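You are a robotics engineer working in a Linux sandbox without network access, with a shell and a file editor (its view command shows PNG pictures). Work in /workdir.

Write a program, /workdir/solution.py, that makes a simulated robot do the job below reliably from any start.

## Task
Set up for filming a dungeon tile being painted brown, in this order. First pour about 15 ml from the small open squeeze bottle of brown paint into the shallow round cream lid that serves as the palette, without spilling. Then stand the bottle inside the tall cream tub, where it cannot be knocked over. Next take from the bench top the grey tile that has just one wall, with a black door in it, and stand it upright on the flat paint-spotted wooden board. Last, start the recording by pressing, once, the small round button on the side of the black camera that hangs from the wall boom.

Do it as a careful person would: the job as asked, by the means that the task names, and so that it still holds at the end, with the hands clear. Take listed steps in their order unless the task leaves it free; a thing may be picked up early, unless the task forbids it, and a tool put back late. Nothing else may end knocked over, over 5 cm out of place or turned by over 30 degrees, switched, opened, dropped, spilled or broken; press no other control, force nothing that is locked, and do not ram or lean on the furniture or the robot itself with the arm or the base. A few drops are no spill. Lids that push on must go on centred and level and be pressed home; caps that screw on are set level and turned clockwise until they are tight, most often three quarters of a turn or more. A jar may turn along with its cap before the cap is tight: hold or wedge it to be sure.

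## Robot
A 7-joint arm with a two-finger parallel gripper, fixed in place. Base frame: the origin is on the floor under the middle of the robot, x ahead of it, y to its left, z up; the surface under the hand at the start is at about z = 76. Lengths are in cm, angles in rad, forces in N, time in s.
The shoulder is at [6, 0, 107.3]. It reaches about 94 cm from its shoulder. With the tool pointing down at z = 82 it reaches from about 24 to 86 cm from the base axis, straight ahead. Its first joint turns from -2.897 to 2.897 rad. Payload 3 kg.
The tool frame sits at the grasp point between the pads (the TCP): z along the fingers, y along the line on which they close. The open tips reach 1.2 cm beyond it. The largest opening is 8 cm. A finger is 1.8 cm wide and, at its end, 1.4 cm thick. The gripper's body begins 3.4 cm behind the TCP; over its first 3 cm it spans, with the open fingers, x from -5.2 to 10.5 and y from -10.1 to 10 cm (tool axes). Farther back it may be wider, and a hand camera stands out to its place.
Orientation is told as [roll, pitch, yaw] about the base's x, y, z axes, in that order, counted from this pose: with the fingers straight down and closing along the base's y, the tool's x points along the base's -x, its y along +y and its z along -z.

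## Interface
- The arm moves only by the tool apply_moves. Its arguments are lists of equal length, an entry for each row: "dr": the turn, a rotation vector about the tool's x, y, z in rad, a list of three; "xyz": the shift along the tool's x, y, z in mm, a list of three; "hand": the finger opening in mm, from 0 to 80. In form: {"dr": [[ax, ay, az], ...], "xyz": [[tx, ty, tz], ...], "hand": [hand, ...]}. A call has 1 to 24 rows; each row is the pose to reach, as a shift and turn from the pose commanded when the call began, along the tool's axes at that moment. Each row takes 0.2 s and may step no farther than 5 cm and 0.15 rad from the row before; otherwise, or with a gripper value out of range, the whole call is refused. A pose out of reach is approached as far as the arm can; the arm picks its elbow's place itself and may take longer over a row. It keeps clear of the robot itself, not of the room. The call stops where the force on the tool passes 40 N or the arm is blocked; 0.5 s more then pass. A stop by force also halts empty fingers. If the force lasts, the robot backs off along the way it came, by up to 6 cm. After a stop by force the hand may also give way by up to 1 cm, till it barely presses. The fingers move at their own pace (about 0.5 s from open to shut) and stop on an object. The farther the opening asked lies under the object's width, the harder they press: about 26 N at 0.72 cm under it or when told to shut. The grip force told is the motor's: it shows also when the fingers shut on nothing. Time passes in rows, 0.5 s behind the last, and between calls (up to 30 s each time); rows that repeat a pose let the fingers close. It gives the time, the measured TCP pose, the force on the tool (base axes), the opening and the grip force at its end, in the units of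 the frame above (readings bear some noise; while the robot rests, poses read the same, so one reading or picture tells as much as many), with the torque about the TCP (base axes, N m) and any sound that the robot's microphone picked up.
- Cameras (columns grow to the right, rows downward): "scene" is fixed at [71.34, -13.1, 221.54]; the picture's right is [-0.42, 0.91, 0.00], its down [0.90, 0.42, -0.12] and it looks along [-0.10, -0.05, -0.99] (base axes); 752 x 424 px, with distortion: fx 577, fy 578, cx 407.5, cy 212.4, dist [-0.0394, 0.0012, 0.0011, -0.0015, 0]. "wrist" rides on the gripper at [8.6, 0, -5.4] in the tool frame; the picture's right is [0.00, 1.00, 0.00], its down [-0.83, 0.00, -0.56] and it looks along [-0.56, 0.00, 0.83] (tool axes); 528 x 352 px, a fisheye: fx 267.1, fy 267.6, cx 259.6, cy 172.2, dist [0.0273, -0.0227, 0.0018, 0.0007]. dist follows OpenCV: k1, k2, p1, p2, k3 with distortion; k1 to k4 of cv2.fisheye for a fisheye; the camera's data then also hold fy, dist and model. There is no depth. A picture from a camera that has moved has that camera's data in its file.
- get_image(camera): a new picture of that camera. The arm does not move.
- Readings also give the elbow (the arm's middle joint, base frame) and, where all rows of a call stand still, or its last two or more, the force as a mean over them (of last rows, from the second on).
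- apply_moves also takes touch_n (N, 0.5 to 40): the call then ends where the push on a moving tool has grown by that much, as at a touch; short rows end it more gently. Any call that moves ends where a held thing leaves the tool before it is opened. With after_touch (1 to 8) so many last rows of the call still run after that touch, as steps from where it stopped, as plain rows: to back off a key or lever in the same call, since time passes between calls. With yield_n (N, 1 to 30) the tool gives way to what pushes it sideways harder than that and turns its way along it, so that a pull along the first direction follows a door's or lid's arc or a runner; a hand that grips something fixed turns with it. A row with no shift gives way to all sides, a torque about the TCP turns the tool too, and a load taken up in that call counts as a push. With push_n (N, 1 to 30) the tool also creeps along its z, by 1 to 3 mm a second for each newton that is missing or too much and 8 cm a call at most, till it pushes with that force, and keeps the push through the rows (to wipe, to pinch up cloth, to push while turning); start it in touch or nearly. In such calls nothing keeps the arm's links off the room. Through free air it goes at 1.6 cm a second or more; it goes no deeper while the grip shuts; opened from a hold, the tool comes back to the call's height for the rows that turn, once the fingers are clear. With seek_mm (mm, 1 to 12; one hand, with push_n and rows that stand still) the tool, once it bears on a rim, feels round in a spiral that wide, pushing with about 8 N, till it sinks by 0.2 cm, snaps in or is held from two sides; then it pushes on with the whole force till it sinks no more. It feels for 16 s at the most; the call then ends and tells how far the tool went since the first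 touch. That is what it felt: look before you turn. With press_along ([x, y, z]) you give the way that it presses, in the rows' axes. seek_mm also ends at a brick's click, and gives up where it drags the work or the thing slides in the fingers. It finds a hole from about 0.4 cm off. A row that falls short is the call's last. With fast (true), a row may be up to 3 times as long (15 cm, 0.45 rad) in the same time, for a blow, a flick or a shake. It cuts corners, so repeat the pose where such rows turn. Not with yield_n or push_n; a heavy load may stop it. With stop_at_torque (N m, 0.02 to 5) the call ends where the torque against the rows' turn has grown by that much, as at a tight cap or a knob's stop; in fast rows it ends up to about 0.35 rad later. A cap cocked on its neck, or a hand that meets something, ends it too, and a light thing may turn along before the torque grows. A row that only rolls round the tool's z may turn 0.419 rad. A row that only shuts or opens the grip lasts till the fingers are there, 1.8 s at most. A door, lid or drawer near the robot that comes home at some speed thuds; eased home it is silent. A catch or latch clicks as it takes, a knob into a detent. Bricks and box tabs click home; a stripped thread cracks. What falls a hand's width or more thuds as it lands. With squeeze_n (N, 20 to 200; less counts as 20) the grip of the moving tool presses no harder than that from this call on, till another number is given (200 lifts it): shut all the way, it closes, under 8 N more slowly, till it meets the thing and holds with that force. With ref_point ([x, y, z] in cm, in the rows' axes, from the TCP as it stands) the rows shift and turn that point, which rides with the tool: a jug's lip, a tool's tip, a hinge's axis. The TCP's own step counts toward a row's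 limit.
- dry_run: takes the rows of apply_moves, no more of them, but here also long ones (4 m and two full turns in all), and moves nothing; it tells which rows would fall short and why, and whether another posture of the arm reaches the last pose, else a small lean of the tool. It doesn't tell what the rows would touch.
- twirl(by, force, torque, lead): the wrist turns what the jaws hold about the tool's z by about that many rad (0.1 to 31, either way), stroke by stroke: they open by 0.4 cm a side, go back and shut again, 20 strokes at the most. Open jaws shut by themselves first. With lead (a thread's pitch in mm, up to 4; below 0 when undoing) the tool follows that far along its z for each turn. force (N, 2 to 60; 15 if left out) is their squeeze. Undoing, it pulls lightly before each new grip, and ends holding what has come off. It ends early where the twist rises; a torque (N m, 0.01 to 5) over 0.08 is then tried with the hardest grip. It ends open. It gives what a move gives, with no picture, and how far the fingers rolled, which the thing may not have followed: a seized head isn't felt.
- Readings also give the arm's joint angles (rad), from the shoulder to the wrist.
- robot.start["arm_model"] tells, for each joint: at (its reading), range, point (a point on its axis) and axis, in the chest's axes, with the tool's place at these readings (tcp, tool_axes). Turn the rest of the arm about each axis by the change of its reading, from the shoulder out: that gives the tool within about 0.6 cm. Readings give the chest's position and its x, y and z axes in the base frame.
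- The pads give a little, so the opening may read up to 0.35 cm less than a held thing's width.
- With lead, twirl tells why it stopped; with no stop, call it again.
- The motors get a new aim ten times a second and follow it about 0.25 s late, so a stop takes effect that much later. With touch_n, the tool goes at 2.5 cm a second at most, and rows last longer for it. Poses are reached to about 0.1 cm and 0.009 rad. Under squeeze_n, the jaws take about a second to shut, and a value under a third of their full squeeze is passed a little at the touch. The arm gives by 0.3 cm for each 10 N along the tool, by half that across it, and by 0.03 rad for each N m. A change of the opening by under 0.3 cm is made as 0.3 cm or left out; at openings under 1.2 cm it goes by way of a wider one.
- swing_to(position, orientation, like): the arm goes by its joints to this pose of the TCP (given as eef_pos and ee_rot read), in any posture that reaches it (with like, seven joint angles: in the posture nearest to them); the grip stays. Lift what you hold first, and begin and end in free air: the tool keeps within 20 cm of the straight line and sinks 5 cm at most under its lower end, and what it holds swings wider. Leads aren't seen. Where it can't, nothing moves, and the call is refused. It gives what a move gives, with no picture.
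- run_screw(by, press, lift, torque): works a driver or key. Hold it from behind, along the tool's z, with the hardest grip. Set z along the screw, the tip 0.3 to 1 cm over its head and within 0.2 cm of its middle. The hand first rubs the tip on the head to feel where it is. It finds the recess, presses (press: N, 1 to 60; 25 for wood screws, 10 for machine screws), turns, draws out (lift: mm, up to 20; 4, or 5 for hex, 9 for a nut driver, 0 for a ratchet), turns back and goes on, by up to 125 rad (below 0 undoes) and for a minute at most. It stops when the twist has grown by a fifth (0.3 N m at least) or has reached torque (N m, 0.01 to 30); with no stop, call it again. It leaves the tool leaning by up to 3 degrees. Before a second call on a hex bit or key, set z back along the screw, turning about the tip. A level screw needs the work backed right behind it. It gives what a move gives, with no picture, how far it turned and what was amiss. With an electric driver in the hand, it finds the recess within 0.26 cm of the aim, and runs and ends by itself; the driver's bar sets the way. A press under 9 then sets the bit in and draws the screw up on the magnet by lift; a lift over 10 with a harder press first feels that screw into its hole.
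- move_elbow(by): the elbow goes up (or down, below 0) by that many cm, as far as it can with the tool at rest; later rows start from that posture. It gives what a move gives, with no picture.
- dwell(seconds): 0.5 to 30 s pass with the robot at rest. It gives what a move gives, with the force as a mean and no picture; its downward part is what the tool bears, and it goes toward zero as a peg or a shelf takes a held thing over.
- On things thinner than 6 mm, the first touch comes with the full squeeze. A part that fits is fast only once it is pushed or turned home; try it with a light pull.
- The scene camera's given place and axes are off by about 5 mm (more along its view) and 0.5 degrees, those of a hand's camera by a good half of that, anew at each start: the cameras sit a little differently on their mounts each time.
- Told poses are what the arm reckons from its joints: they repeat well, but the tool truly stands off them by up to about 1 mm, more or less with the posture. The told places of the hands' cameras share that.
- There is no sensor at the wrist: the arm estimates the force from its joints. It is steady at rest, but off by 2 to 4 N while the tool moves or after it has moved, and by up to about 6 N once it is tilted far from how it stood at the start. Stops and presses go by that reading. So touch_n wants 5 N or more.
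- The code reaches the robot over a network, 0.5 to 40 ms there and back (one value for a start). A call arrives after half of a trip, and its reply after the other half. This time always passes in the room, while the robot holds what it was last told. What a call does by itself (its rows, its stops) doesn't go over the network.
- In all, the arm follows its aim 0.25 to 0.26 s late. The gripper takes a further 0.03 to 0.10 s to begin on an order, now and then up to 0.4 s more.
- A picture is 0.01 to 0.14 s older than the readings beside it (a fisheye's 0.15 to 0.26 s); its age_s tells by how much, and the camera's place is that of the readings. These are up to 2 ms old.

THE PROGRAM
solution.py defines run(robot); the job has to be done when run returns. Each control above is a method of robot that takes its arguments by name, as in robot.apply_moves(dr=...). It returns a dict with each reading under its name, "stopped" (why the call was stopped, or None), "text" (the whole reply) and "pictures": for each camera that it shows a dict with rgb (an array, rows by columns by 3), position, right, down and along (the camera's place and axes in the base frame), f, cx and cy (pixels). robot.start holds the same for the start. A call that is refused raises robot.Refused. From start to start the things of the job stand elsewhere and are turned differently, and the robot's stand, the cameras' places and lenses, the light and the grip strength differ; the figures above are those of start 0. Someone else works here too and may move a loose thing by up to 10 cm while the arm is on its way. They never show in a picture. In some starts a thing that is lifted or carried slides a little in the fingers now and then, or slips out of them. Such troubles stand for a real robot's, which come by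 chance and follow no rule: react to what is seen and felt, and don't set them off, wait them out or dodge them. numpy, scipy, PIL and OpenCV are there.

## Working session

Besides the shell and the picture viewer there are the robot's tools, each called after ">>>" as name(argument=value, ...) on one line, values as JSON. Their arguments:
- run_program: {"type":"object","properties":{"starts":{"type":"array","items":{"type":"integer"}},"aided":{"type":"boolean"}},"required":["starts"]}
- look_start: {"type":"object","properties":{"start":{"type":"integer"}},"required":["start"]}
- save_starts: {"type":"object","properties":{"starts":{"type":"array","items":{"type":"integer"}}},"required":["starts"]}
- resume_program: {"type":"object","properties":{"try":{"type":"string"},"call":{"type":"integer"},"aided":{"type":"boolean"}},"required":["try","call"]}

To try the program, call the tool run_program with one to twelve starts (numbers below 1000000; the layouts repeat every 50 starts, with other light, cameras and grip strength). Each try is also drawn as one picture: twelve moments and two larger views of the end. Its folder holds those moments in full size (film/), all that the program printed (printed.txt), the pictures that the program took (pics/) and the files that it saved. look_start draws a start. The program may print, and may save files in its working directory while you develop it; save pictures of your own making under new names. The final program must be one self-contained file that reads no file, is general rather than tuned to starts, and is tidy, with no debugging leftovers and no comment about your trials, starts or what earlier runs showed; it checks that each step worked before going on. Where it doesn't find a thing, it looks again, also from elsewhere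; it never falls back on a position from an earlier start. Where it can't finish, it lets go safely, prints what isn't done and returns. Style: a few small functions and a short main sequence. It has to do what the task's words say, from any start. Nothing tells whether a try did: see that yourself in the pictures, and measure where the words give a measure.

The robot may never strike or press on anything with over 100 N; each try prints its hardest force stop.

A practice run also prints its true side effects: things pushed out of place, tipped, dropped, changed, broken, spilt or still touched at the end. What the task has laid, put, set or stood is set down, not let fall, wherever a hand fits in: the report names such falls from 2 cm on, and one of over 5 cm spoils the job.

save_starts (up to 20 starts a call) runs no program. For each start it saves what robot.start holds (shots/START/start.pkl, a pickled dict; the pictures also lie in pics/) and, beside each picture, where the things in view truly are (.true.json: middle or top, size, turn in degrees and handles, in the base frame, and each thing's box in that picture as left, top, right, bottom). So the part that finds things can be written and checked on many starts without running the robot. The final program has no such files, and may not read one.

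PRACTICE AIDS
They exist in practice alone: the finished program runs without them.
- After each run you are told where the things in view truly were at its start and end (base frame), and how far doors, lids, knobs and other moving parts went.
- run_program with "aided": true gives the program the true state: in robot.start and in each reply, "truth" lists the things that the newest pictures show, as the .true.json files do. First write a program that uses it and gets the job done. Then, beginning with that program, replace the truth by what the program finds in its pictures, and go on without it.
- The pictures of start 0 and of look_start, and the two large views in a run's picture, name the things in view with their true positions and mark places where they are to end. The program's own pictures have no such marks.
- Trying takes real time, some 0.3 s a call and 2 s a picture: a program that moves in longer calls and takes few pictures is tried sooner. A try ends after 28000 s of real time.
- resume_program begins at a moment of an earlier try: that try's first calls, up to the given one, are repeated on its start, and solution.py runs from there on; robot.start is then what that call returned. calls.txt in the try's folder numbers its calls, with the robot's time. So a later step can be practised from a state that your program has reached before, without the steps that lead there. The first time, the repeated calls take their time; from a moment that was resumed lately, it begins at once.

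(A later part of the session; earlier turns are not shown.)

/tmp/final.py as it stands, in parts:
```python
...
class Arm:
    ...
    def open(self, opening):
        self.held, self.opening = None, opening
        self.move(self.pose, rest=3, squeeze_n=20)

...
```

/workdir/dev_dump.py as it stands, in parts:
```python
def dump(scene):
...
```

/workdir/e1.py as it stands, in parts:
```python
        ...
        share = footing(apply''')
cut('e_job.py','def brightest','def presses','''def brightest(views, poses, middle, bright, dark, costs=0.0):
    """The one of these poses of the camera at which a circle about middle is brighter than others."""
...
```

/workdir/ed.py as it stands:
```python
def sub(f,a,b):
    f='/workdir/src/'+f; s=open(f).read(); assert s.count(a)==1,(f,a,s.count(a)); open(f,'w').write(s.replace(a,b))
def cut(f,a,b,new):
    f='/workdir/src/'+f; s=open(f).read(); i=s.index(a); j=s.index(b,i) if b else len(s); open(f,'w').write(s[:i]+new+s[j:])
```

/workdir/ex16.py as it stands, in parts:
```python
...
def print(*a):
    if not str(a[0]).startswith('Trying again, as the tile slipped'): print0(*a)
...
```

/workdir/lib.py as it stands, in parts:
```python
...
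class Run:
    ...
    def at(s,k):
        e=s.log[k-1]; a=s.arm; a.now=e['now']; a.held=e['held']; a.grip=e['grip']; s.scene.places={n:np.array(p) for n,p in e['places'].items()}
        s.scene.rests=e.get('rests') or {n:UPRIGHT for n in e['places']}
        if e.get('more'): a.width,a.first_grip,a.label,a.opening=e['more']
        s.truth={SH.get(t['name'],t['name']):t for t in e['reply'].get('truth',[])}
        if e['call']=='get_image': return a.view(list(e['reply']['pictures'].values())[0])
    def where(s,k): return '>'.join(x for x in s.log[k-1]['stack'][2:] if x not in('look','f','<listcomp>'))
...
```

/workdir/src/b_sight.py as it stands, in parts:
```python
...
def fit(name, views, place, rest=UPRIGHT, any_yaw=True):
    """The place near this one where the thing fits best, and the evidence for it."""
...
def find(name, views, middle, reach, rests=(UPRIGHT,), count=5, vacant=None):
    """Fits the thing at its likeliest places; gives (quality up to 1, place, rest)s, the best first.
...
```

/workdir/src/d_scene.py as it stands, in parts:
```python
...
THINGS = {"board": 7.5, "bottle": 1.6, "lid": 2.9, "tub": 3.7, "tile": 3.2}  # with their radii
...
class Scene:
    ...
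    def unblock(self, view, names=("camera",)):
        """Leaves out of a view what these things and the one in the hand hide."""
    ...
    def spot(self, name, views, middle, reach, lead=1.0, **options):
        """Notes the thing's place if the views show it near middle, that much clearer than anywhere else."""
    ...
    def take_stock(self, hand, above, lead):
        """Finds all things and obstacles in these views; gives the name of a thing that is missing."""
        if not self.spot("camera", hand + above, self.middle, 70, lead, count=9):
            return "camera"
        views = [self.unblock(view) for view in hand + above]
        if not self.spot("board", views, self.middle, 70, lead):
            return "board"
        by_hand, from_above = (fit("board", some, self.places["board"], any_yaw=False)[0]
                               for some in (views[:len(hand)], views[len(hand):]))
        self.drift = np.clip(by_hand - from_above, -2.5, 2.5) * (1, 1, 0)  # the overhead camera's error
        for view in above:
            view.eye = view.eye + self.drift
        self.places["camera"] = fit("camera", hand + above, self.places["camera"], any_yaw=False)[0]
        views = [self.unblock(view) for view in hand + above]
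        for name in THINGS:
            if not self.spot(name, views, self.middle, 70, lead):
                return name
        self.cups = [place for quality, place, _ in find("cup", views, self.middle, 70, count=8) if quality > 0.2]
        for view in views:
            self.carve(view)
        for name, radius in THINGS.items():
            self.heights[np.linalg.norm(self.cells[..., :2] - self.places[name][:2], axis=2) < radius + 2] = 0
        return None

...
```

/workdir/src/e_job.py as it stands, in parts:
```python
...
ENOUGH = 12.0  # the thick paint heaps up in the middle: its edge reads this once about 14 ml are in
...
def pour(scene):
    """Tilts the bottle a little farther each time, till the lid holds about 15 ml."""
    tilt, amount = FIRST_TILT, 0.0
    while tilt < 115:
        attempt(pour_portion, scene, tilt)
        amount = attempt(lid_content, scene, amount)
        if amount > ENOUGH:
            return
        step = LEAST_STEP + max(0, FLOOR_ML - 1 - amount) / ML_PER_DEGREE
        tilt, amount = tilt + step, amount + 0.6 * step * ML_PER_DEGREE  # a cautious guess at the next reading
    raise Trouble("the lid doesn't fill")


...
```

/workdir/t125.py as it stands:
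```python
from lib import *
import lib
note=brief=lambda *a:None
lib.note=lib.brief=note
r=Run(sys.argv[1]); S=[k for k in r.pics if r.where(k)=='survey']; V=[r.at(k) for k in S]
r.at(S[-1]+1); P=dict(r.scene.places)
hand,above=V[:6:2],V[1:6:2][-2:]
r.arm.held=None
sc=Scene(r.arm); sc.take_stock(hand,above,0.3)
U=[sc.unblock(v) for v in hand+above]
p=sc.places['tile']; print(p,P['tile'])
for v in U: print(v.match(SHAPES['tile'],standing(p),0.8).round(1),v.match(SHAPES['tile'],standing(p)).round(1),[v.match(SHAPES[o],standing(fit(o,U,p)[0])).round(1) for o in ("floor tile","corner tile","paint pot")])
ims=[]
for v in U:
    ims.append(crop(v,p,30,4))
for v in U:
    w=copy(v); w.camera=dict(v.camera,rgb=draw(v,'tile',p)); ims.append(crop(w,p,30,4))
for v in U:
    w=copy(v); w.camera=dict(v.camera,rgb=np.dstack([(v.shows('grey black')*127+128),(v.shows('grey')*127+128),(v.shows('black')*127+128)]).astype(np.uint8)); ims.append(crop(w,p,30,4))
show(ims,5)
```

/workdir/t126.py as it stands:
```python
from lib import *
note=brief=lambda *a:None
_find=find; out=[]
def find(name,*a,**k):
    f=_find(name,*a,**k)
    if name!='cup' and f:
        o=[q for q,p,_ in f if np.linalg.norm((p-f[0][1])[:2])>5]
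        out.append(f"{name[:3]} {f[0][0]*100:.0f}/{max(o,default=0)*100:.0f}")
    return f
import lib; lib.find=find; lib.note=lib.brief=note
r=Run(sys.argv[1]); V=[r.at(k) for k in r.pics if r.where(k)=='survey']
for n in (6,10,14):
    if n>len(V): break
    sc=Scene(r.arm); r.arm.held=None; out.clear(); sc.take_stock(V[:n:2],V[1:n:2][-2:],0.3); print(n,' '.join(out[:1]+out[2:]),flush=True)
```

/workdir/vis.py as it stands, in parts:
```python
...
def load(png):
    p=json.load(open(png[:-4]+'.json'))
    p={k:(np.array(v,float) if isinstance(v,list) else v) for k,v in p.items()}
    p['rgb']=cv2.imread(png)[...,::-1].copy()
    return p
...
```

>>> run_program(starts=[731,837,824,804,839,829,802,819], aided=true)

```text
start 731: the program ran to its end; ended at 257 s after 129 calls; force stops 0; side effects: none; picture: runs/079_start731/film.png
truly, at the start (base frame, cm): earth stone paint bottle middle [74.6, 47.2, 81.1], turned 65.0 degrees; palette lid middle [68.2, 30.8, 76.9], turned -128.0 degrees; cream mixing tub middle [56.2, 39.0, 80.0], turned 31.0 degrees; single doorway tile middle [45.3, 42.1, 78.9], turned -55.0 degrees; drying board middle [42.4, 23.8, 76.3], turned 105.0 degrees; overhead camera middle [62.7, 21.6, 102.7], turned to -35.0 degrees (shut -35.0, open 35.0)
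truly, at the end (base frame, cm): earth stone paint bottle middle [56.2, 39.2, 81.5], turned 111.0 degrees; palette lid middle [68.2, 30.8, 76.9], turned -128.0 degrees; cream mixing tub middle [56.2, 39.0, 80.0], turned 31.0 degrees; single doorway tile middle [42.1, 24.0, 79.5], turned -75.0 degrees; drying board middle [42.4, 23.8, 76.3], turned 105.0 degrees; overhead camera record key middle [61.8, 24.9, 103.5], slid to -0.0 (shut 0.0, open 0.2)
truly, parts that move: overhead camera turns from -35 (shut) to 35 (open) degrees: -35 at the start, -35 to -34.7 on the way, -34.7 at the end; overhead camera record key slides from 0 (shut) to 2 (open) mm: -0 at the start, -0 to 1.4 on the way, -0 at the end; centre unit first drawer slides from 0 (shut) to 110 (open) mm: -0 at the start, -0 to -0 on the way, -0 at the end; centre unit second drawer slides from 0 (shut) to 110 (open) mm: 0 at the start, 0 to 0 on the way, 0 at the end; camera boom turns from -12 (shut) to 75 (open) degrees: -12 at the start, -12 to -12 on the way, -12 at the end
(86.6/87) | ml 9.7/60 | (88.0/88) | ml 15.8/50 | ml 15.1/62 | button [ 61.81  24.77 103.5 ] yaw -27 q 0.95 | depth [-0.17 -0.   -0.05] click | cpu 73

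start 837: the program ran to its end; ended at 280 s after 130 calls; force stops 0; side effects: none; picture: runs/079_start837/film.png
truly, at the start (base frame, cm): earth stone paint bottle middle [72.8, 41.7, 81.1], turned -104.0 degrees; palette lid middle [72.6, 16.1, 76.9], turned -168.0 degrees; cream mixing tub middle [73.9, 30.1, 80.0], turned 151.0 degrees; single doorway tile middle [36.8, 53.0, 78.9], turned -86.0 degrees; drying board middle [48.6, 19.2, 76.3], turned -54.0 degrees
truly, at the end (base frame, cm): earth stone paint bottle middle [73.7, 30.1, 81.5], turned -59.0 degrees; palette lid middle [72.6, 16.1, 76.9], turned -168.0 degrees; cream mixing tub middle [73.9, 30.1, 80.0], turned 151.0 degrees; single doorway tile middle [48.8, 19.5, 79.5], turned -99.0 degrees; drying board middle [48.7, 19.2, 76.3], turned -54.0 degrees; overhead camera record key middle [72.4, 14.3, 103.5], slid to -0.0 (shut 0.0, open 0.2)
truly, parts that move: overhead camera record key slides from 0 (shut) to 2 (open) mm: -0 at the start, -0 to 1.4 on the way, -0 at the end; overhead camera turns from -35 (shut) to 35 (open) degrees: -35 at the start, -35 to -34.9 on the way, -34.9 at the end; camera boom turns from -12 (shut) to 75 (open) degrees: -12 at the start, -12 to -12 on the way, -12 at the end; near unit sixth drawer slides from 0 (shut) to 110 (open) mm: 0 at the start, 0 to 0 on the way, 0 at the end
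(86.7/86) | ml 7.7/65 | (87.7/87) | ml 9.0/62 | (88.8/88) | ml 14.1/60 | button [ 72.17  14.19 103.5 ] yaw -37 q 0.87 | depth [ 0.06  0.05 -0.01] click | cpu 79

start 824: the program ran to its end; ended at 244 s after 124 calls; force stops 0; side effects: none; picture: runs/079_start824/film.png
truly, at the start (base frame, cm): earth stone paint bottle middle [31.9, 56.2, 81.1], turned -120.0 degrees; palette lid middle [56.5, 41.5, 76.9], turned 133.0 degrees; cream mixing tub middle [73.0, 57.1, 80.0], turned 151.0 degrees; single doorway tile middle [51.6, 61.1, 78.9], turned -68.0 degrees; drying board middle [21.5, 42.9, 76.3], turned 13.0 degrees; overhead camera middle [55.6, 21.6, 102.7], turned to -35.0 degrees (shut -35.0, open 35.0); camera boom middle [76.3, 39.8, 142.0], turned to -12.0 degrees (shut -12.0, open 75.0)
truly, at the end (base frame, cm): earth stone paint bottle middle [72.9, 57.0, 81.5], turned 135.0 degrees; palette lid middle [56.5, 41.5, 76.9], turned 133.0 degrees; cream mixing tub middle [73.0, 57.1, 80.0], turned 150.0 degrees; single doorway tile middle [21.3, 42.9, 79.5], turned -63.0 degrees; drying board middle [21.5, 42.9, 76.3], turned 13.0 degrees; overhead camera middle [55.6, 21.6, 102.7], turned to -34.9 degrees (shut -35.0, open 35.0)
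truly, parts that move: overhead camera turns from -35 (shut) to 35 (open) degrees: -35 at the start, -35 to -34.9 on the way, -34.9 at the end; camera boom turns from -12 (shut) to 75 (open) degrees: -12 at the start, -12 to -12 on the way, -12 at the end; overhead camera record key slides from 0 (shut) to 2 (open) mm: -0 at the start, -0 to 1.3 on the way, -0 at the end; centre unit first drawer slides from 0 (shut) to 110 (open) mm: -0 at the start, -0 to -0 on the way, -0 at the end
(86.9/87) | ml 1.7/50/0.8 | ml 9.5/56 | ml 9.3/68 | (88.1/88) | ml 13.9/59 | button [ 54.77  24.75 103.45] yaw -27 q 0.92 | depth [-0.2   0.04 -0.01] click | cpu 72

start 804: the program ran to its end; ended at 329 s after 159 calls; force stops 0; side effects: none; picture: runs/079_start804/film.png
truly, at the start (base frame, cm): earth stone paint bottle middle [64.3, 42.3, 81.1], turned 140.0 degrees; palette lid middle [60.2, 10.1, 76.9], turned -76.0 degrees; cream mixing tub middle [69.4, 18.7, 80.0], turned 65.0 degrees; single doorway tile middle [48.9, 26.5, 78.9], turned 170.0 degrees; drying board middle [66.7, -5.0, 76.3], turned 21.0 degrees; overhead camera record key middle [79.5, 7.2, 103.5], slid to -0.0 (shut 0.0, open 0.2); overhead camera middle [80.3, 4.0, 102.7], turned to -35.0 degrees (shut -35.0, open 35.0)
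truly, at the end (base frame, cm): earth stone paint bottle middle [69.3, 18.6, 81.5], turned 112.0 degrees; palette lid middle [60.2, 10.1, 76.9], turned -76.0 degrees; cream mixing tub middle [69.4, 18.7, 80.0], turned 65.0 degrees; single doorway tile middle [67.1, -4.8, 79.5], turned 126.0 degrees; drying board middle [66.7, -5.0, 76.3], turned 21.0 degrees
truly, parts that move: overhead camera record key slides from 0 (shut) to 2 (open) mm: -0 at the start, -0 to 1.4 on the way, -0 at the end; overhead camera turns from -35 (shut) to 35 (open) degrees: -35 at the start, -35 to -32.8 on the way, -32.8 at the end
MOVED earth stone paint bottle [64.3 42.3 81.1]->[64.6 42.2 81.1] tilt 0 call 26 | (86.8/84) | ml 8.3/66 | (87.8/85) | ml 6.2/60 | (89.2/87) | SLID bottle 74 [ 0.1  0.1 -0.1 -3. ] | ml 7.7/61 | (90.8/88) | ml 10.9/43 | ml 9.9/35 | ml 14.9/61 | SLID bottle 108 [-0.   0.1 -0.1  1.8] | button [ 79.4    7.35 103.32] yaw -27 q 0.92 | depth [ 0.04 -0.03  0.03] click | cpu 92

start 839: the program ran to its end; ended at 492 s after 251 calls; force stops 0; side effects: none; picture: runs/079_start839/film.png
truly, at the start (base frame, cm): earth stone paint bottle middle [72.2, 30.1, 81.1], turned 173.0 degrees; palette lid middle [72.4, 2.6, 76.9], turned -156.0 degrees; cream mixing tub middle [74.8, 37.5, 80.0], turned -89.0 degrees; single doorway tile middle [63.3, 52.8, 78.9], turned -150.0 degrees; drying board middle [49.0, 39.9, 76.3], turned 105.0 degrees; overhead camera middle [54.6, 16.0, 102.7], turned to -35.0 degrees (shut -35.0, open 35.0); camera boom middle [82.1, 14.2, 142.0], turned to -12.0 degrees (shut -12.0, open 75.0); coiled steel cable middle [40.3, -32.0, 105.7]; castle grey paint bottle cap middle [64.5, -9.5, 87.5], turned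 -150.0 degrees
truly, at the end (base frame, cm): earth stone paint bottle middle [74.7, 37.6, 81.5], turned -117.0 degrees; palette lid middle [72.4, 2.6, 76.9], turned -156.0 degrees; cream mixing tub middle [74.8, 37.5, 80.0], turned -89.0 degrees; single doorway tile middle [49.2, 40.0, 79.5], turned -180.0 degrees; drying board middle [49.0, 39.9, 76.3], turned 105.0 degrees; overhead camera record key middle [56.3, 18.9, 103.5], slid to -0.0 (shut 0.0, open 0.2); overhead camera middle [54.6, 16.0, 102.7], turned to -34.9 degrees (shut -35.0, open 35.0)
truly, parts that move: overhead camera turns from -35 (shut) to 35 (open) degrees: -35 at the start, -35 to -34.9 on the way, -34.9 at the end; camera boom turns from -12 (shut) to 75 (open) degrees: -12 at the start, -12 to -12 on the way, -12 at the end; spare toggle switch turns from -20 (shut) to 20 (open) degrees: -20 at the start, -20 to -20 on the way, -20 at the end; tripod camera shutter key slides from 0 (shut) to 2 (open) mm: -0 at the start, -0 to -0 on the way, -0 at the end; tripod camera record key slides from 0 (shut) to 2 (open) mm: -0 at the start, -0 to -0 on the way, -0 at the end; wing unit second drawer slides from 0 (shut) to 110 (open) mm: 0 at the start, 0 to 0 on the way, 0 at the end; overhead camera record key slides from 0 (shut) to 2 (open) mm: -0 at the start, -0 to 1.3 on the way, -0 at the end
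tight | dim bottle [-0.12 -0.33  0.  ] 0.39 | follow [ 0.  -0.1  0.2  8.3] -0.56 | impassable lid -99.0 | SLID bottle 61 [ 0.4  0.  -0.3 -0.8] | SLID bottle 63 [-0.1  0.  -0.5 -2.2] | (86.7/85) | ml 7.9/39 | ml 1.9/37 | ml 6.7/66 | SLID bottle 105 [ 0.3  0.  -0.3 -1.2] | (88.2/87) | SLID bottle 117 [-0.  -0.  -0.2 -4.3] | follow [ 0.  -0.2  0.4 15.3] -0.58 | ml 10.1/58 | tight | SLID bottle 123 [ 0.2 -0.  -0.4 -0.4] | tight | tight | SLID bottle 138 [ 0.4 -0.  -0.3  3.9] | follow [ 0.  -0.2  0.7  9.5] -0.57 | impassable lid -1.6 | SLID bottle 142 [ 0.2 -0.  -0.2 -0. ] | (89.2/89) | SLID bottle 154 [-0.2 -0.1  0.  -5.2] | follow [ 0.  -0.1  0.8 16.4] -0.57 | ml 17.7/60 | regrip | tight | button [ 56.26  18.76 103.5 ] yaw -69 q 0.90 | depth [-0.23 -0.03  0.04] click | cpu 136

start 829: the program ran to its end; ended at 223 s after 111 calls; force stops 0; side effects: none; picture: runs/079_start829/film.png
truly, at the start (base frame, cm): earth stone paint bottle middle [69.5, -22.5, 81.1], turned 143.0 degrees; palette lid middle [64.1, -46.3, 76.9], turned 4.0 degrees; cream mixing tub middle [80.0, -28.5, 80.0], turned -112.0 degrees; single doorway tile middle [52.8, -37.3, 78.9], turned -41.0 degrees; drying board middle [47.6, -21.9, 76.3], turned 162.0 degrees; overhead camera middle [59.6, -49.0, 102.7], turned to -35.0 degrees (shut -35.0, open 35.0)
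truly, at the end (base frame, cm): earth stone paint bottle middle [79.9, -28.6, 81.5], turned 129.0 degrees; palette lid middle [64.1, -46.3, 76.9], turned 4.0 degrees; cream mixing tub middle [80.0, -28.5, 80.0], turned -113.0 degrees; single doorway tile middle [47.6, -22.1, 79.5], turned -32.0 degrees; drying board middle [47.6, -21.9, 76.3], turned 162.0 degrees
truly, parts that move: overhead camera turns from -35 (shut) to 35 (open) degrees: -35 at the start, -35 to -34.8 on the way, -34.8 at the end; tripod camera shutter key slides from 0 (shut) to 2 (open) mm: -0 at the start, -0 to -0 on the way, -0 at the end; overhead camera record key slides from 0 (shut) to 2 (open) mm: -0 at the start, -0 to 1.4 on the way, -0 at the end
(86.6/86) | ml 8.8/66 | (88.0/88) | ml 14.1/60 | button [ 61.15 -46.25 103.3 ] yaw -74 q 0.93 | depth [-0.11  0.07  0.02] click | cpu 70

start 802: the program ran to its end; ended at 413 s after 202 calls; force stops 0; side effects: none; picture: runs/079_start802/film.png
truly, at the start (base frame, cm): earth stone paint bottle middle [21.8, 59.2, 81.1], turned -163.0 degrees; palette lid middle [60.0, 29.7, 76.9], turned 122.0 degrees; cream mixing tub middle [46.0, 74.0, 80.0], turned -64.0 degrees; single doorway tile middle [19.6, 66.4, 78.9], turned 127.0 degrees; drying board middle [33.1, 52.9, 76.3], turned -161.0 degrees; overhead camera middle [41.5, 35.8, 102.7], turned to -35.0 degrees (shut -35.0, open 35.0); camera boom middle [62.1, 53.9, 142.0], turned to -12.0 degrees (shut -12.0, open 75.0)
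truly, at the end (base frame, cm): earth stone paint bottle middle [45.8, 73.9, 81.5], turned 90.0 degrees; palette lid middle [60.0, 29.7, 76.9], turned 122.0 degrees; cream mixing tub middle [46.0, 74.0, 80.0], turned -64.0 degrees; single doorway tile middle [33.1, 52.9, 79.5], turned 109.0 degrees; drying board middle [33.1, 52.9, 76.3], turned -161.0 degrees; overhead camera record key middle [40.6, 39.0, 103.5], slid to -0.0 (shut 0.0, open 0.2); overhead camera middle [41.5, 35.8, 102.7], turned to -34.9 degrees (shut -35.0, open 35.0)
truly, parts that move: overhead camera turns from -35 (shut) to 35 (open) degrees: -35 at the start, -35 to -34.9 on the way, -34.9 at the end; camera boom turns from -12 (shut) to 75 (open) degrees: -12 at the start, -12 to -12 on the way, -12 at the end; spare toggle switch turns from -20 (shut) to 20 (open) degrees: -20 at the start, -20 to -20 on the way, -20 at the end; overhead camera record key slides from 0 (shut) to 2 (open) mm: -0 at the start, -0 to 1.4 on the way, -0 at the end
Trying again, as the bottle slipped out of the fingers.
survey missed tile | survey missed tile | STOP 48 take stopped in row 6: the held thing left the tool; the commanded pose is now t | found bottle [23.  59.4 76. ] up [0. 0. 1.] | dim bottle [-0.08 -0.02  0.  ] 0.35 | tight | follow [ 0.  -0.   0.1  3.7] -0.70 | (86.6/86) | ml 9.0/40 | ml 7.4/60 | SLID bottle 127 [-0.1  0.  -0.2 -0.3] | (88.3/88) | ml 12.5/47 | ml 24.6/29 | ml 14.6/53 | button [ 40.46  38.82 103.32] yaw -28 q 0.94 | depth [-0.1   0.    0.01] click | cpu 176

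start 819: the program ran to its end; ended at 234 s after 116 calls; force stops 0; side effects: none; picture: runs/079_start819/film.png
truly, at the start (base frame, cm): earth stone paint bottle middle [47.8, 58.0, 81.1], turned -26.0 degrees; palette lid middle [53.1, 12.0, 76.9], turned 52.0 degrees; cream mixing tub middle [64.8, 60.5, 80.0], turned -174.0 degrees; single doorway tile middle [21.6, 65.3, 78.9], turned 2.0 degrees; drying board middle [33.4, 19.9, 76.3], turned 151.0 degrees; overhead camera middle [55.6, 21.6, 102.7], turned to -35.0 degrees (shut -35.0, open 35.0); camera boom middle [76.3, 39.8, 142.0], turned to -12.0 degrees (shut -12.0, open 75.0)
truly, at the end (base frame, cm): earth stone paint bottle middle [65.0, 60.2, 81.5], turned 2.0 degrees; palette lid middle [53.1, 12.0, 76.9], turned 52.0 degrees; cream mixing tub middle [64.8, 60.5, 80.0], turned -174.0 degrees; single doorway tile middle [33.4, 19.9, 79.5], turned -59.0 degrees; drying board middle [33.4, 19.9, 76.3], turned 151.0 degrees; overhead camera middle [55.6, 21.6, 102.7], turned to -34.9 degrees (shut -35.0, open 35.0)
truly, parts that move: overhead camera turns from -35 (shut) to 35 (open) degrees: -35 at the start, -35 to -34.9 on the way, -34.9 at the end; camera boom turns from -12 (shut) to 75 (open) degrees: -12 at the start, -12 to -12 on the way, -12 at the end; overhead camera record key slides from 0 (shut) to 2 (open) mm: -0 at the start, -0 to 1.4 on the way, -0 at the end; tripod camera shutter key slides from 0 (shut) to 2 (open) mm: -0 at the start, -0 to -0 on the way, -0 at the end; tripod camera record key slides from 0 (shut) to 2 (open) mm: -0 at the start, -0 to -0 on the way, -0 at the end; centre unit first drawer slides from 0 (shut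) to 110 (open) mm: -0 at the start, -0 to -0 on the way, -0 at the end
(86.7/87) | ml 9.9/59 | (87.7/88) | ml 15.7/57 | button [ 54.75  24.74 103.55] yaw -27 q 0.95 | depth [-0.2   0.01  0.02] click | cpu 67
```

```bash
cd /workdir && export OMP_NUM_THREADS=1 OPENBLAS_NUM_THREADS=1; python3 t126.py 079_start802 & python3 t125.py 079_start802; wait
```

```text
6 cam 54/0 boa 80/22 bot 57/23 lid 72/44 tub 73/-40 til 28/14
[18.98531418 66.1179322   3.7387902 ] [18.98531418 66.0179322   3.70058959]
[-4.8 35. ] [-3.7 35. ] [array([-7.5, 25.8], dtype=float32), array([-7. , 42.6], dtype=float32), array([ 3.4, 27.8], dtype=float32)]
[-8.1 36.9] [-6.8 36.9] [array([-12.8,  25. ], dtype=float32), array([-9.8, 46.9], dtype=float32), array([ 0.1, 29.5], dtype=float32)]
[15. 30.] [15.6 30. ] [array([10.1, 25.1], dtype=float32), array([ 8.8, 37.3], dtype=float32), array([12.6, 24.9], dtype=float32)]
[22.8 31.9] [22.8 31.9] [array([24.6, 31.6], dtype=float32), array([22.5, 34.1], dtype=float32), array([16.1, 21.8], dtype=float32)]
[23.  31.9] [23.  31.9] [array([25. , 31.6], dtype=float32), array([22.8, 34.1], dtype=float32), array([16.2, 21.8], dtype=float32)]
10 cam 51/-0 boa 79/-70 bot 59/21 lid 72/43 tub 73/-62 til 24/17
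14 cam 51/-0 boa 76/-68 bot 58/21 lid 72/41 tub 71/-32 til 22/15
```

View /workdir/v/a.png

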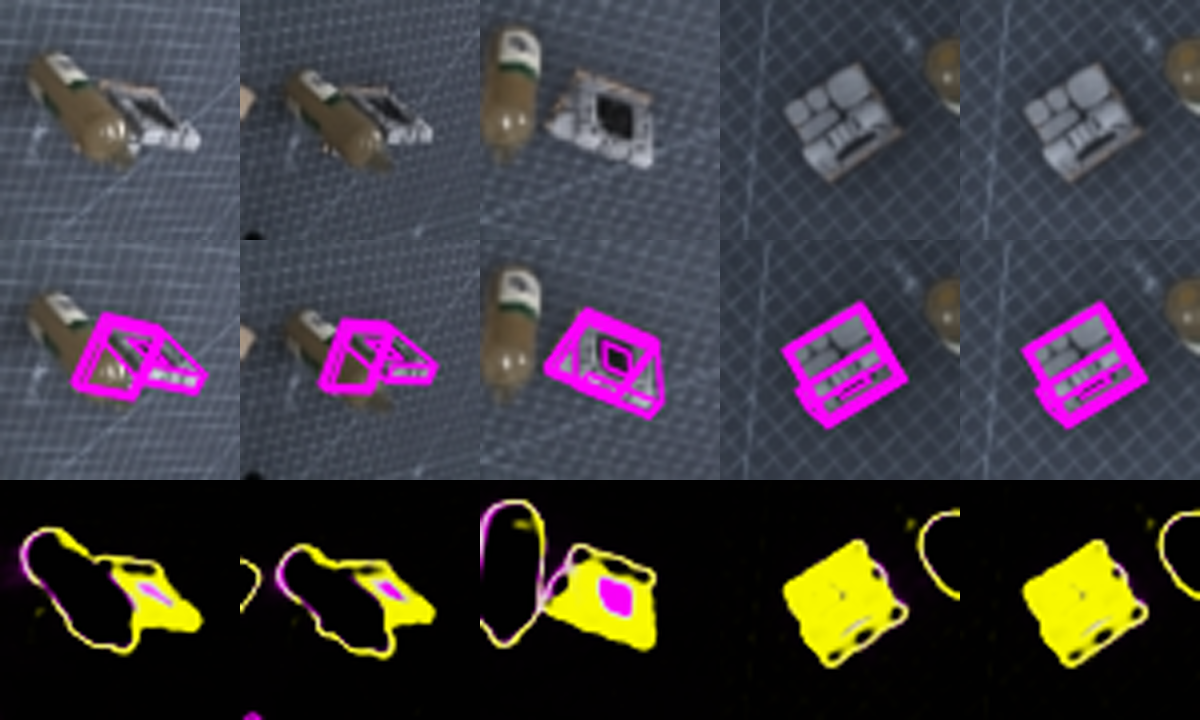

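```bash
cd /workdir && export OMP_NUM_THREADS=1 OPENBLAS_NUM_THREADS=1; cat > t133.py <<'E'
from lib import *
import lib
note=brief=lambda *a:None
lib.note=lib.brief=note
F=list({g[14:]:g for g in sorted(g for a in sys.argv[2:] for g in glob.glob(f'runs/{a}*'))}.values())[int(sys.argv[1])::2]
out=[]
for f in F:
    r=Run(f[5:]); S=[k for k in r.pics if r.where(k)=="survey"]
    if not S: continue
    V=[r.at(k) for k in S[:6]]
    r.at(S[-1]+1); P=dict(r.scene.places); hand,above=V[::2],V[1::2][-2:]
    U=[r.scene.unblock(v) for v in hand+above]
    a,b=(fit('board',s,P['board'],any_yaw=False)[0] for s in (U[:3],U[3:])); drift=np.clip(a-b,-2.5,2.5)*(1,1,0)
    for v in above: v.eye=v.eye+drift
    row=[f[14:]]
    for names in (('camera',),('camera','bottle','tub')):
        fd=find('tile',[r.scene.unblock(v,names) for v in hand+above],r.scene.middle,70)
        row+=[max([q for q,p,_ in fd if np.linalg.norm((p-P['tile'])[:2])<3],default=-9),max([q for q,p,_ in fd if np.linalg.norm((p-P['tile'])[:2])>5],default=-1)]
    out.append(row)
pickle.dump(out,open(f'/tmp/m{sys.argv[1]}.pkl','wb'))
E
python3 t133.py 0 070 075 076 077 078 079 & python3 t133.py 1 070 075 076 077 078 079; wait; python3 - <<'E'
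import pickle
R=pickle.load(open('/tmp/m0.pkl','rb'))+pickle.load(open('/tmp/m1.pkl','rb'))
for i in (1,3):
    print('low',[f'{r[i]:.2f}@{r[0]}' for r in sorted(R,key=lambda r:r[i])[:8]],'high',[f'{r[i+1]:.2f}@{r[0]}' for r in sorted(R,key=lambda r:-r[i+1])[:6]])
print([(r[0],round(float(r[3]-r[1]),2)) for r in R if abs(r[3]-r[1])>0.02])
E
```

```text
low ['0.28@802', '0.30@637', '0.33@624', '0.35@619', '0.36@819', '0.38@602', '0.40@623', '0.42@730'] high ['0.21@602', '0.19@615', '0.19@620', '0.19@624', '0.17@610', '0.15@736']
low ['0.30@637', '0.33@624', '0.35@619', '0.36@819', '0.40@623', '0.42@730', '0.43@712', '0.44@601'] high ['0.21@602', '0.19@615', '0.19@620', '0.19@624', '0.17@610', '0.15@736']
[('602', 0.16), ('606', -0.11), ('802', 0.27)]
```

```bash
cd /workdir && export OMP_NUM_THREADS=1 OPENBLAS_NUM_THREADS=1; cat > /tmp/e.py <<'E'
from ed import *
sub('d_scene.py','''        views = [self.unblock(view) for view in hand + above]
        for name in THINGS:
            if not self.spot(name, views, self.middle, 70, lead):
                return name
''','''        for name in THINGS:
            screens = ("camera", "bottle", "tub") if name == "tile" else ("camera",)
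            if not self.spot(name, [self.unblock(view, screens) for view in hand + above], self.middle, 70, lead):
                return name
        views = [self.unblock(view) for view in hand + above]
''')
E
PYTHONPATH=. python3 /tmp/e.py; python3 t126.py 079_start802 | head -1; python3 mkfinal.py solution.py; python3 -m py_compile solution.py; grep -n "note\|brief\|truth\|open(\"\|pickle\|last_plan\|start 0\|trial" solution.py | grep -v "trial" ; grep -n "#" solution.py | grep -v "# ---" | cut -c1-170; sed -n 1,22p solution.py
```

```text
6 cam 54/0 boa 80/22 bot 57/23 lid 72/44 tub 73/-40 til 55/15
1326 lines
unused arg _ 957
unused arg _ 957
95:# Lightness, warmth and greenness against the cutting mat (log units): middle and spread.
116:BUTTON = np.array([-2.9, 2.3, 27.5])  # on the camera's side; it is pressed along the camera's x
117:KNOB, KNOB_RADIUS = np.array([-4.8, 4.36, 27.8]), 1.35  # the top of the clamp knob beside it
119:# Each thing is a list of convex parts (colours, points); later parts hide earlier ones.
145:# For a first search: the colour, (radius, height) of rings inside the thing and of a ring beside it.
156:            "tile": "stone"}  # the colours that end at a thing's outline
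159:# How the tile comes to rest: upright, on its back or on either side.
162:# Arcs above and below the edges of the bottle's label and of its foot, on the hand camera's side.
384:        for _ in rests[:2]:  # rests are told apart only from close to the true place
390:        if name == "camera":  # it hangs within reach, and its boom comes from the wall across the bench
403:# Balls (x, y, z, radius) round the links, from the shoulder with all joints at zero ...
410:# ... and round the hand and its camera, in the tool frame.
417:# What the hand camera sees of a shut finger on the +y side, and of the hand's body.
421:POST, POST_RADIUS = np.array([-15.3, 17.1]), 3.0  # the upright on the robot's own stand
453:        self.held = self.width = self.grip = None  # what is in the hand; grip: the tool's pose in its frame
454:        self.first_grip = None  # the grip on the bottle as it was taken
456:        self.wariness = 0.0  # more room to keep, after the arm has met something
520:        height = centres[..., 2] - radii - BENCH + np.where(radii > 2, -0.2, 1)  # fingers and load may go lower
639:        self.wait(0.5)  # pictures lag behind the readings
699:            outward = 0.5 * slide[2] if self.held else 0  # it slides down toward the finger tips
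703:            doubts = (0.1, 0.5, 0, 0.3 if slide[3] > swung else 2.5)  # its weight swings it one way only
729:THINGS = {"board": 7.5, "bottle": 1.6, "lid": 2.9, "tub": 3.7, "tile": 3.2}  # with their radii
733:CLEAR_CUP = solid([rings((2.8, 0), (4, 10))])  # only the dark water in it shows
852:        self.drift = np.clip(by_hand - from_above, -2.5, 2.5) * (1, 1, 0)  # the overhead camera's error
914:        least = 0.35 if self.rests[name][2, 2] > 0.9 else 0.2  # a lying tile is seen against the robot's grey stand
993:    for wider in (0.6, 2.8):  # the thing settles between the fingers first
1034:ML_PER_CM, PUDDLE_HEIGHT, FLOOR_ML = 20.0, 0.6, 7.5  # FLOOR_ML just covers the lid's floor
1035:BRIM_ML = 20.5  # a faint edge that high is the lid's own rim
1036:ENOUGH = 12.0  # the thick paint heaps up in the middle: its edge reads this once about 14 ml are in
1100:        back = np.r_[-poses[-1][:2, 2] / np.linalg.norm(poses[-1][:2, 2]), 0.4] * away  # out from under the camera
1107:    moves = [apart(arm.pose, way(*option)[0])[1] > 0.1 for option in options]  # the same way pours alike
1134:        tilt, amount = tilt + step, amount + 0.6 * step * ML_PER_DEGREE  # a cautious guess at the next reading
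"""Pour paint into the palette lid, stand the bottle in the tub, put the doorway
tile on the board and press the record button of the hanging camera.

Lengths are in cm, angles in rad; poses are 4 x 4 matrices in the base frame."""
from copy import copy
from itertools import product

import cv2
import numpy as np
from scipy.ndimage import binary_erosion, gaussian_filter1d
from scipy.optimize import minimize
from scipy.spatial import cKDTree
from scipy.spatial.transform import Rotation

BENCH = 76.0
DEG = np.pi / 180
DOWN = np.diag([-1.0, 1.0, -1.0, 1.0])
UPRIGHT = np.eye(4)
HEADINGS = np.arange(0, 360, 15) * DEG
RANDOM = np.random.default_rng(0)

Traceback (most recent call last):
  File "/workdir/t126.py", line 14, in <module>
    sc=Scene(r.arm); r.arm.held=None; out.clear(); sc.take_stock(V[:n:2],V[1:n:2][-2:],0.3); print(n,' '.join(out[:1]+out[2:]),flush=True)
                                                                                             ~~~~~^^^^^^^^^^^^^^^^^^^^^^^^^^^^^^^^^^^^^^^^
BrokenPipeError: [Errno 32] Broken pipe
Exception ignored on flushing sys.stdout:
BrokenPipeError: [Errno 32] Broken pipe
```

```bash
cd /workdir && export OMP_NUM_THREADS=1 OPENBLAS_NUM_THREADS=1; cat > /tmp/e.py <<'E'
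from ed import *
sub('e_job.py','''        if amount > ENOUGH:
            return
''','''        if amount > ENOUGH:
            print(f"The lid holds {amount:.0f} ml, or a little more.")
            return
''')
E
PYTHONPATH=. python3 /tmp/e.py; python3 mkfinal.py solution.py; python3 -m py_compile solution.py; cp solution.py final_v1.py
```

```text
1327 lines
unused arg _ 957
unused arg _ 957
```

>>> run_program(starts=[40,41,42,43,44,45,46,47,48,49])

```text
start 40: the program ran to its end; ended at 236 s after 119 calls; force stops 0; side effects: none; picture: runs/080_start40/film.png
truly, at the start (base frame, cm): earth stone paint bottle middle [71.0, 46.4, 81.1], turned -173.0 degrees; palette lid middle [63.6, 23.2, 76.9], turned -33.0 degrees; cream mixing tub middle [58.0, 31.1, 80.0], turned 40.0 degrees; single doorway tile middle [48.2, 53.8, 78.9], turned 42.0 degrees; drying board middle [52.9, 2.4, 76.3], turned 87.0 degrees; overhead camera record key middle [68.8, 10.8, 103.5], slid to -0.0 (shut 0.0, open 0.2); overhead camera middle [69.7, 7.5, 102.7], turned to -35.0 degrees (shut -35.0, open 35.0)
truly, at the end (base frame, cm): earth stone paint bottle middle [57.8, 31.4, 81.5], turned -99.0 degrees; palette lid middle [63.6, 23.2, 76.9], turned -33.0 degrees; cream mixing tub middle [58.0, 31.1, 80.0], turned 40.0 degrees; single doorway tile middle [52.7, 2.1, 79.5], turned -33.0 degrees; drying board middle [52.9, 2.4, 76.3], turned 87.0 degrees; overhead camera record key middle [68.8, 10.8, 103.5], slid to -0.0 (shut 0.0, open 0.2); overhead camera middle [69.7, 7.5, 102.7], turned to -33.8 degrees (shut -35.0, open 35.0)
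truly, parts that move: overhead camera record key slides from 0 (shut) to 2 (open) mm: -0 at the start, -0 to 1.3 on the way, -0 at the end; overhead camera turns from -35 (shut) to 35 (open) degrees: -35 at the start, -35 to -33.8 on the way, -33.8 at the end
The lid holds 15 ml, or a little more.

start 41: the program ran to its end; ended at 471 s after 257 calls; force stops 0; side effects: none; picture: runs/080_start41/film.png
truly, at the start (base frame, cm): earth stone paint bottle middle [72.2, 11.5, 81.1], turned -65.0 degrees; palette lid middle [31.5, -19.0, 76.9], turned 10.0 degrees; cream mixing tub middle [86.8, -11.4, 80.0], turned -113.0 degrees; single doorway tile middle [55.3, 17.9, 78.9], turned 18.0 degrees; drying board middle [41.9, -5.2, 76.3], turned -95.0 degrees; overhead camera record key middle [51.3, -16.1, 103.5], slid to -0.0 (shut 0.0, open 0.2); overhead camera middle [49.6, -19.0, 102.7], turned to -35.0 degrees (shut -35.0, open 35.0); camera boom middle [77.1, -20.8, 142.0], turned to -12.0 degrees (shut -12.0, open 75.0); corner doorway tile middle [56.5, -24.2, 78.9], turned 160.0 degrees
truly, at the end (base frame, cm): earth stone paint bottle middle [86.5, -11.4, 81.5], turned -157.0 degrees; palette lid middle [31.5, -19.0, 76.9], turned 10.0 degrees; cream mixing tub middle [86.8, -11.4, 80.0], turned -113.0 degrees; single doorway tile middle [41.4, -6.8, 79.5], turned -80.0 degrees; drying board middle [41.9, -5.2, 76.3], turned -95.0 degrees; overhead camera record key middle [51.3, -16.1, 103.5], slid to -0.0 (shut 0.0, open 0.2); overhead camera middle [49.6, -19.0, 102.7], turned to -35.0 degrees (shut -35.0, open 35.0)
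truly, parts that move: overhead camera record key slides from 0 (shut) to 2 (open) mm: -0 at the start, -0 to 1.4 on the way, -0 at the end; overhead camera turns from -35 (shut) to 35 (open) degrees: -35 at the start, -35 to -35 on the way, -35 at the end; camera boom turns from -12 (shut) to 75 (open) degrees: -12 at the start, -12 to -12 on the way, -12 at the end; near unit sixth drawer slides from 0 (shut) to 110 (open) mm: 0 at the start, 0 to 0 on the way, 0 at the end; near unit fifth drawer slides from 0 (shut) to 110 (open) mm: 0 at the start, 0 to 0 on the way, 0 at the end; centre unit fifth drawer slides from 0 (shut) to 110 (open) mm: 0 at the start, 0 to 0 on the way, 0 at the end; centre unit sixth drawer slides from 0 (shut) to 110 (open) mm: 0 at the start, 0 to 0 on the way, 0 at the end; centre unit fourth drawer slides from 0 (shut) to 110 (open) mm: 0 at the start, 0 to 0 on the way, 0 at the end
The lid holds 14 ml, or a little more.

start 42: the program ran to its end; ended at 283 s after 142 calls; force stops 0; side effects: none; picture: runs/080_start42/film.png
truly, at the start (base frame, cm): earth stone paint bottle middle [76.3, 28.1, 81.1], turned 176.0 degrees; palette lid middle [76.7, 13.6, 76.9], turned -135.0 degrees; cream mixing tub middle [51.2, 34.2, 80.0], turned -176.0 degrees; single doorway tile middle [34.5, 30.1, 78.9], turned 8.0 degrees; drying board middle [66.3, 22.1, 76.3], turned -36.0 degrees
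truly, at the end (base frame, cm): earth stone paint bottle middle [51.0, 34.3, 81.5], turned -96.0 degrees; palette lid middle [76.7, 13.6, 76.9], turned -135.0 degrees; cream mixing tub middle [51.2, 34.2, 80.0], turned -176.0 degrees; single doorway tile middle [66.0, 22.1, 79.5], turned 8.0 degrees; drying board middle [66.3, 22.1, 76.3], turned -36.0 degrees; overhead camera middle [73.3, 4.0, 102.7], turned to -34.8 degrees (shut -35.0, open 35.0)
truly, parts that move: overhead camera record key slides from 0 (shut) to 2 (open) mm: -0 at the start, -0 to 1.3 on the way, -0 at the end; overhead camera turns from -35 (shut) to 35 (open) degrees: -35 at the start, -35 to -34.8 on the way, -34.8 at the end; camera boom turns from -12 (shut) to 75 (open) degrees: -12 at the start, -12 to -12 on the way, -12 at the end
The lid holds 17 ml, or a little more.

start 43: the program ran to its end; ended at 256 s after 128 calls; force stops 0; side effects: none; picture: runs/080_start43/film.png
truly, at the start (base frame, cm): earth stone paint bottle middle [59.3, 17.0, 81.1], turned 179.0 degrees; palette lid middle [69.4, -4.8, 76.9], turned 104.0 degrees; cream mixing tub middle [80.4, 38.1, 80.0], turned 14.0 degrees; single doorway tile middle [45.4, 36.6, 78.9], turned 51.0 degrees; drying board middle [37.5, 19.0, 76.3], turned 131.0 degrees; overhead camera middle [73.3, 4.0, 102.7], turned to -35.0 degrees (shut -35.0, open 35.0)
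truly, at the end (base frame, cm): earth stone paint bottle middle [80.2, 38.0, 81.5], turned 138.0 degrees; palette lid middle [69.4, -4.8, 76.9], turned 104.0 degrees; cream mixing tub middle [80.4, 38.1, 80.0], turned 14.0 degrees; single doorway tile middle [38.2, 17.9, 79.5], turned -49.0 degrees; drying board middle [37.5, 19.0, 76.3], turned 131.0 degrees; overhead camera middle [73.3, 4.0, 102.7], turned to -34.9 degrees (shut -35.0, open 35.0)
truly, parts that move: overhead camera turns from -35 (shut) to 35 (open) degrees: -35 at the start, -35 to -34.9 on the way, -34.9 at the end; overhead camera record key slides from 0 (shut) to 2 (open) mm: -0 at the start, -0 to 1.3 on the way, -0 at the end
The lid holds 16 ml, or a little more.

start 44: the program ran to its end; ended at 276 s after 145 calls; force stops 0; side effects: none; picture: runs/080_start44/film.png
truly, at the start (base frame, cm): earth stone paint bottle middle [58.2, 31.0, 81.1], turned -145.0 degrees; palette lid middle [73.0, 9.4, 76.9], turned -103.0 degrees; cream mixing tub middle [71.8, 46.7, 80.0], turned 53.0 degrees; single doorway tile middle [45.5, 48.3, 78.9], turned 62.0 degrees; drying board middle [58.8, 15.6, 76.3], turned -156.0 degrees; overhead camera middle [76.8, 7.5, 102.7], turned to -35.0 degrees (shut -35.0, open 35.0)
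truly, at the end (base frame, cm): earth stone paint bottle middle [71.2, 47.6, 81.5], turned 144.0 degrees; palette lid middle [73.0, 9.4, 76.9], turned -103.0 degrees; cream mixing tub middle [71.9, 46.6, 80.0], turned 53.0 degrees; single doorway tile middle [59.0, 15.3, 79.5], turned 38.0 degrees; drying board middle [58.8, 15.6, 76.3], turned -156.0 degrees
truly, parts that move: overhead camera turns from -35 (shut) to 35 (open) degrees: -35 at the start, -35 to -34.9 on the way, -34.9 at the end; overhead camera record key slides from 0 (shut) to 2 (open) mm: -0 at the start, -0 to 1.4 on the way, -0 at the end; tripod camera shutter key slides from 0 (shut) to 2 (open) mm: -0 at the start, -0 to -0 on the way, -0 at the end
Trying again, as the bottle slipped out of the fingers.
The lid holds 16 ml, or a little more.

start 45: the program ran to its end; ended at 227 s after 110 calls; force stops 0; side effects: none; picture: runs/080_start45/film.png
truly, at the start (base frame, cm): earth stone paint bottle middle [41.4, -54.7, 81.1], turned -38.0 degrees; palette lid middle [27.4, -83.2, 76.9], turned -20.0 degrees; cream mixing tub middle [40.7, -82.8, 80.0], turned 44.0 degrees; single doorway tile middle [44.1, -40.9, 78.9], turned -71.0 degrees; drying board middle [25.5, -57.1, 76.3], turned -123.0 degrees
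truly, at the end (base frame, cm): earth stone paint bottle middle [40.5, -82.9, 81.5], turned -82.0 degrees; palette lid middle [27.4, -83.2, 76.9], turned -20.0 degrees; cream mixing tub middle [40.7, -82.8, 80.0], turned 44.0 degrees; single doorway tile middle [25.4, -57.1, 79.5], turned -93.0 degrees; drying board middle [25.5, -57.1, 76.3], turned -123.0 degrees
truly, parts that move: overhead camera record key slides from 0 (shut) to 2 (open) mm: -0 at the start, -0 to 1.3 on the way, -0 at the end; overhead camera turns from -35 (shut) to 35 (open) degrees: -35 at the start, -35 to -34.8 on the way, -34.8 at the end
The lid holds 15 ml, or a little more.

start 46: the program ran to its end; ended at 318 s after 168 calls; force stops 0; side effects: none; picture: runs/080_start46/film.png
truly, at the start (base frame, cm): earth stone paint bottle middle [55.5, 11.4, 81.1], turned -127.0 degrees; palette lid middle [86.4, -3.7, 76.9], turned 33.0 degrees; cream mixing tub middle [72.6, 25.1, 80.0], turned 138.0 degrees; single doorway tile middle [61.7, 60.9, 78.9], turned -117.0 degrees; drying board middle [54.0, 40.1, 76.3], turned -17.0 degrees; overhead camera middle [64.6, 6.0, 102.7], turned to -35.0 degrees (shut -35.0, open 35.0)
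truly, at the end (base frame, cm): earth stone paint bottle middle [72.6, 25.1, 81.5], turned 165.0 degrees; palette lid middle [86.4, -3.7, 76.9], turned 33.0 degrees; cream mixing tub middle [72.6, 25.1, 80.0], turned 138.0 degrees; single doorway tile middle [53.5, 40.4, 79.5], turned -153.0 degrees; drying board middle [54.0, 40.1, 76.3], turned -17.0 degrees; overhead camera middle [64.6, 6.0, 102.7], turned to -35.0 degrees (shut -35.0, open 35.0)
truly, parts that move: overhead camera turns from -35 (shut) to 35 (open) degrees: -35 at the start, -35 to -35 on the way, -35 at the end; tripod camera shutter key slides from 0 (shut) to 2 (open) mm: -0 at the start, -0 to -0 on the way, -0 at the end; tripod camera record key slides from 0 (shut) to 2 (open) mm: -0 at the start, -0 to -0 on the way, -0 at the end; camera boom turns from -12 (shut) to 75 (open) degrees: -12 at the start, -12 to -12 on the way, -12 at the end; overhead camera record key slides from 0 (shut) to 2 (open) mm: -0 at the start, -0 to 1.3 on the way, -0 at the end
The lid holds 15 ml, or a little more.
Trying again, as the tile slipped out of the fingers.

start 47: the program ran to its end; ended at 271 s after 129 calls; force stops 0; side effects: none; picture: runs/080_start47/film.png
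truly, at the start (base frame, cm): earth stone paint bottle middle [51.3, 23.0, 81.1], turned 1.0 degrees; palette lid middle [64.3, 18.8, 76.9], turned -150.0 degrees; cream mixing tub middle [68.0, 43.6, 80.0], turned 178.0 degrees; single doorway tile middle [49.9, 41.9, 78.9], turned 62.0 degrees; drying board middle [60.2, 1.3, 76.3], turned 29.0 degrees
truly, at the end (base frame, cm): earth stone paint bottle middle [68.0, 43.6, 81.5], turned -31.0 degrees; palette lid middle [64.3, 18.8, 76.9], turned -150.0 degrees; cream mixing tub middle [68.0, 43.6, 80.0], turned 178.0 degrees; single doorway tile middle [60.1, 1.1, 79.5], turned 14.0 degrees; drying board middle [60.2, 1.3, 76.3], turned 29.0 degrees
truly, parts that move: overhead camera record key slides from 0 (shut) to 2 (open) mm: -0 at the start, -0 to 1.4 on the way, -0 at the end; overhead camera turns from -35 (shut) to 35 (open) degrees: -35 at the start, -35 to -33.6 on the way, -33.6 at the end
The lid holds 13 ml, or a little more.

start 48: the program ran to its end; ended at 301 s after 159 calls; force stops 0; side effects: none; picture: runs/080_start48/film.png
truly, at the start (base frame, cm): earth stone paint bottle middle [45.6, 77.7, 81.1], turned 6.0 degrees; palette lid middle [55.1, 40.3, 76.9], turned 162.0 degrees; cream mixing tub middle [14.5, 82.6, 80.0], turned -172.0 degrees; single doorway tile middle [28.4, 61.1, 78.9], turned 68.0 degrees; drying board middle [19.5, 45.3, 76.3], turned 152.0 degrees; overhead camera record key middle [51.1, 61.3, 103.5], slid to -0.0 (shut 0.0, open 0.2)
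truly, at the end (base frame, cm): earth stone paint bottle middle [46.5, 79.1, 81.1], turned 45.0 degrees; palette lid middle [55.1, 40.3, 76.9], turned 162.0 degrees; cream mixing tub middle [14.5, 82.6, 80.0], turned -172.0 degrees; single doorway tile middle [28.4, 61.1, 78.9], turned 68.0 degrees; drying board middle [19.5, 45.3, 76.3], turned 152.0 degrees
truly, parts that move: overhead camera record key slides from 0 (shut) to 2 (open) mm: -0 at the start, -0 to -0 on the way, -0 at the end; overhead camera turns from -35 (shut) to 35 (open) degrees: -35 at the start, -35 to -35 on the way, -35 at the end; camera boom turns from -12 (shut) to 75 (open) degrees: -12 at the start, -12 to -12 on the way, -12 at the end
Trying again, as the lid has left its place.
Trying again, as the lid has left its place.
Trying again, as the lid has left its place.
Stopped, as the lid has left its place. Not done: pour the paint; stand the bottle in the tub; stand the tile on the board; start the recording

start 49: the program ran to its end; ended at 484 s after 286 calls; force stops 0; side effects: none; picture: runs/080_start49/film.png
truly, at the start (base frame, cm): earth stone paint bottle middle [73.3, 41.0, 81.1], turned 66.0 degrees; palette lid middle [69.6, -5.4, 76.9], turned -103.0 degrees; cream mixing tub middle [83.6, 40.6, 80.0], turned -108.0 degrees; single doorway tile middle [69.0, 28.4, 78.9], turned 0.0 degrees; drying board middle [48.4, 19.6, 76.3], turned 84.0 degrees; overhead camera middle [54.6, 6.0, 102.7], turned to -35.0 degrees (shut -35.0, open 35.0); castle grey paint bottle cap middle [64.5, -19.5, 87.5], turned -150.0 degrees; coiled steel cable middle [40.3, -42.0, 105.7]; camera boom middle [82.1, 4.2, 142.0], turned to -12.0 degrees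 (shut -12.0, open 75.0); corner doorway tile middle [61.5, 0.8, 78.9], turned 160.0 degrees; used paper towel middle [42.5, -11.0, 76.4], its own corners [[51.8, -7.1, 76.9], [35.2, -4.5, 76.0], [33.3, -15.1, 76.4], [49.8, -17.6, 76.3]], 100% lying open
truly, at the end (base frame, cm): earth stone paint bottle middle [83.3, 40.6, 81.5], turned 81.0 degrees; palette lid middle [69.6, -5.4, 76.9], turned -103.0 degrees; cream mixing tub middle [83.6, 40.6, 80.0], turned -108.0 degrees; single doorway tile middle [48.6, 19.4, 79.5], turned 8.0 degrees; drying board middle [48.4, 19.6, 76.3], turned 84.0 degrees; overhead camera middle [54.6, 6.0, 102.7], turned to -35.0 degrees (shut -35.0, open 35.0)
truly, parts that move: overhead camera turns from -35 (shut) to 35 (open) degrees: -35 at the start, -35 to -35 on the way, -35 at the end; camera boom turns from -12 (shut) to 75 (open) degrees: -12 at the start, -12 to -12 on the way, -12 at the end; overhead camera record key slides from 0 (shut) to 2 (open) mm: -0 at the start, -0 to 1.3 on the way, -0 at the end; tripod camera shutter key slides from 0 (shut) to 2 (open) mm: -0 at the start, -0 to -0 on the way, -0 at the end; tripod camera record key slides from 0 (shut) to 2 (open) mm: -0 at the start, -0 to -0 on the way, -0 at the end
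The lid holds 18 ml, or a little more.
Trying again, as the bottle can't be gripped.
```

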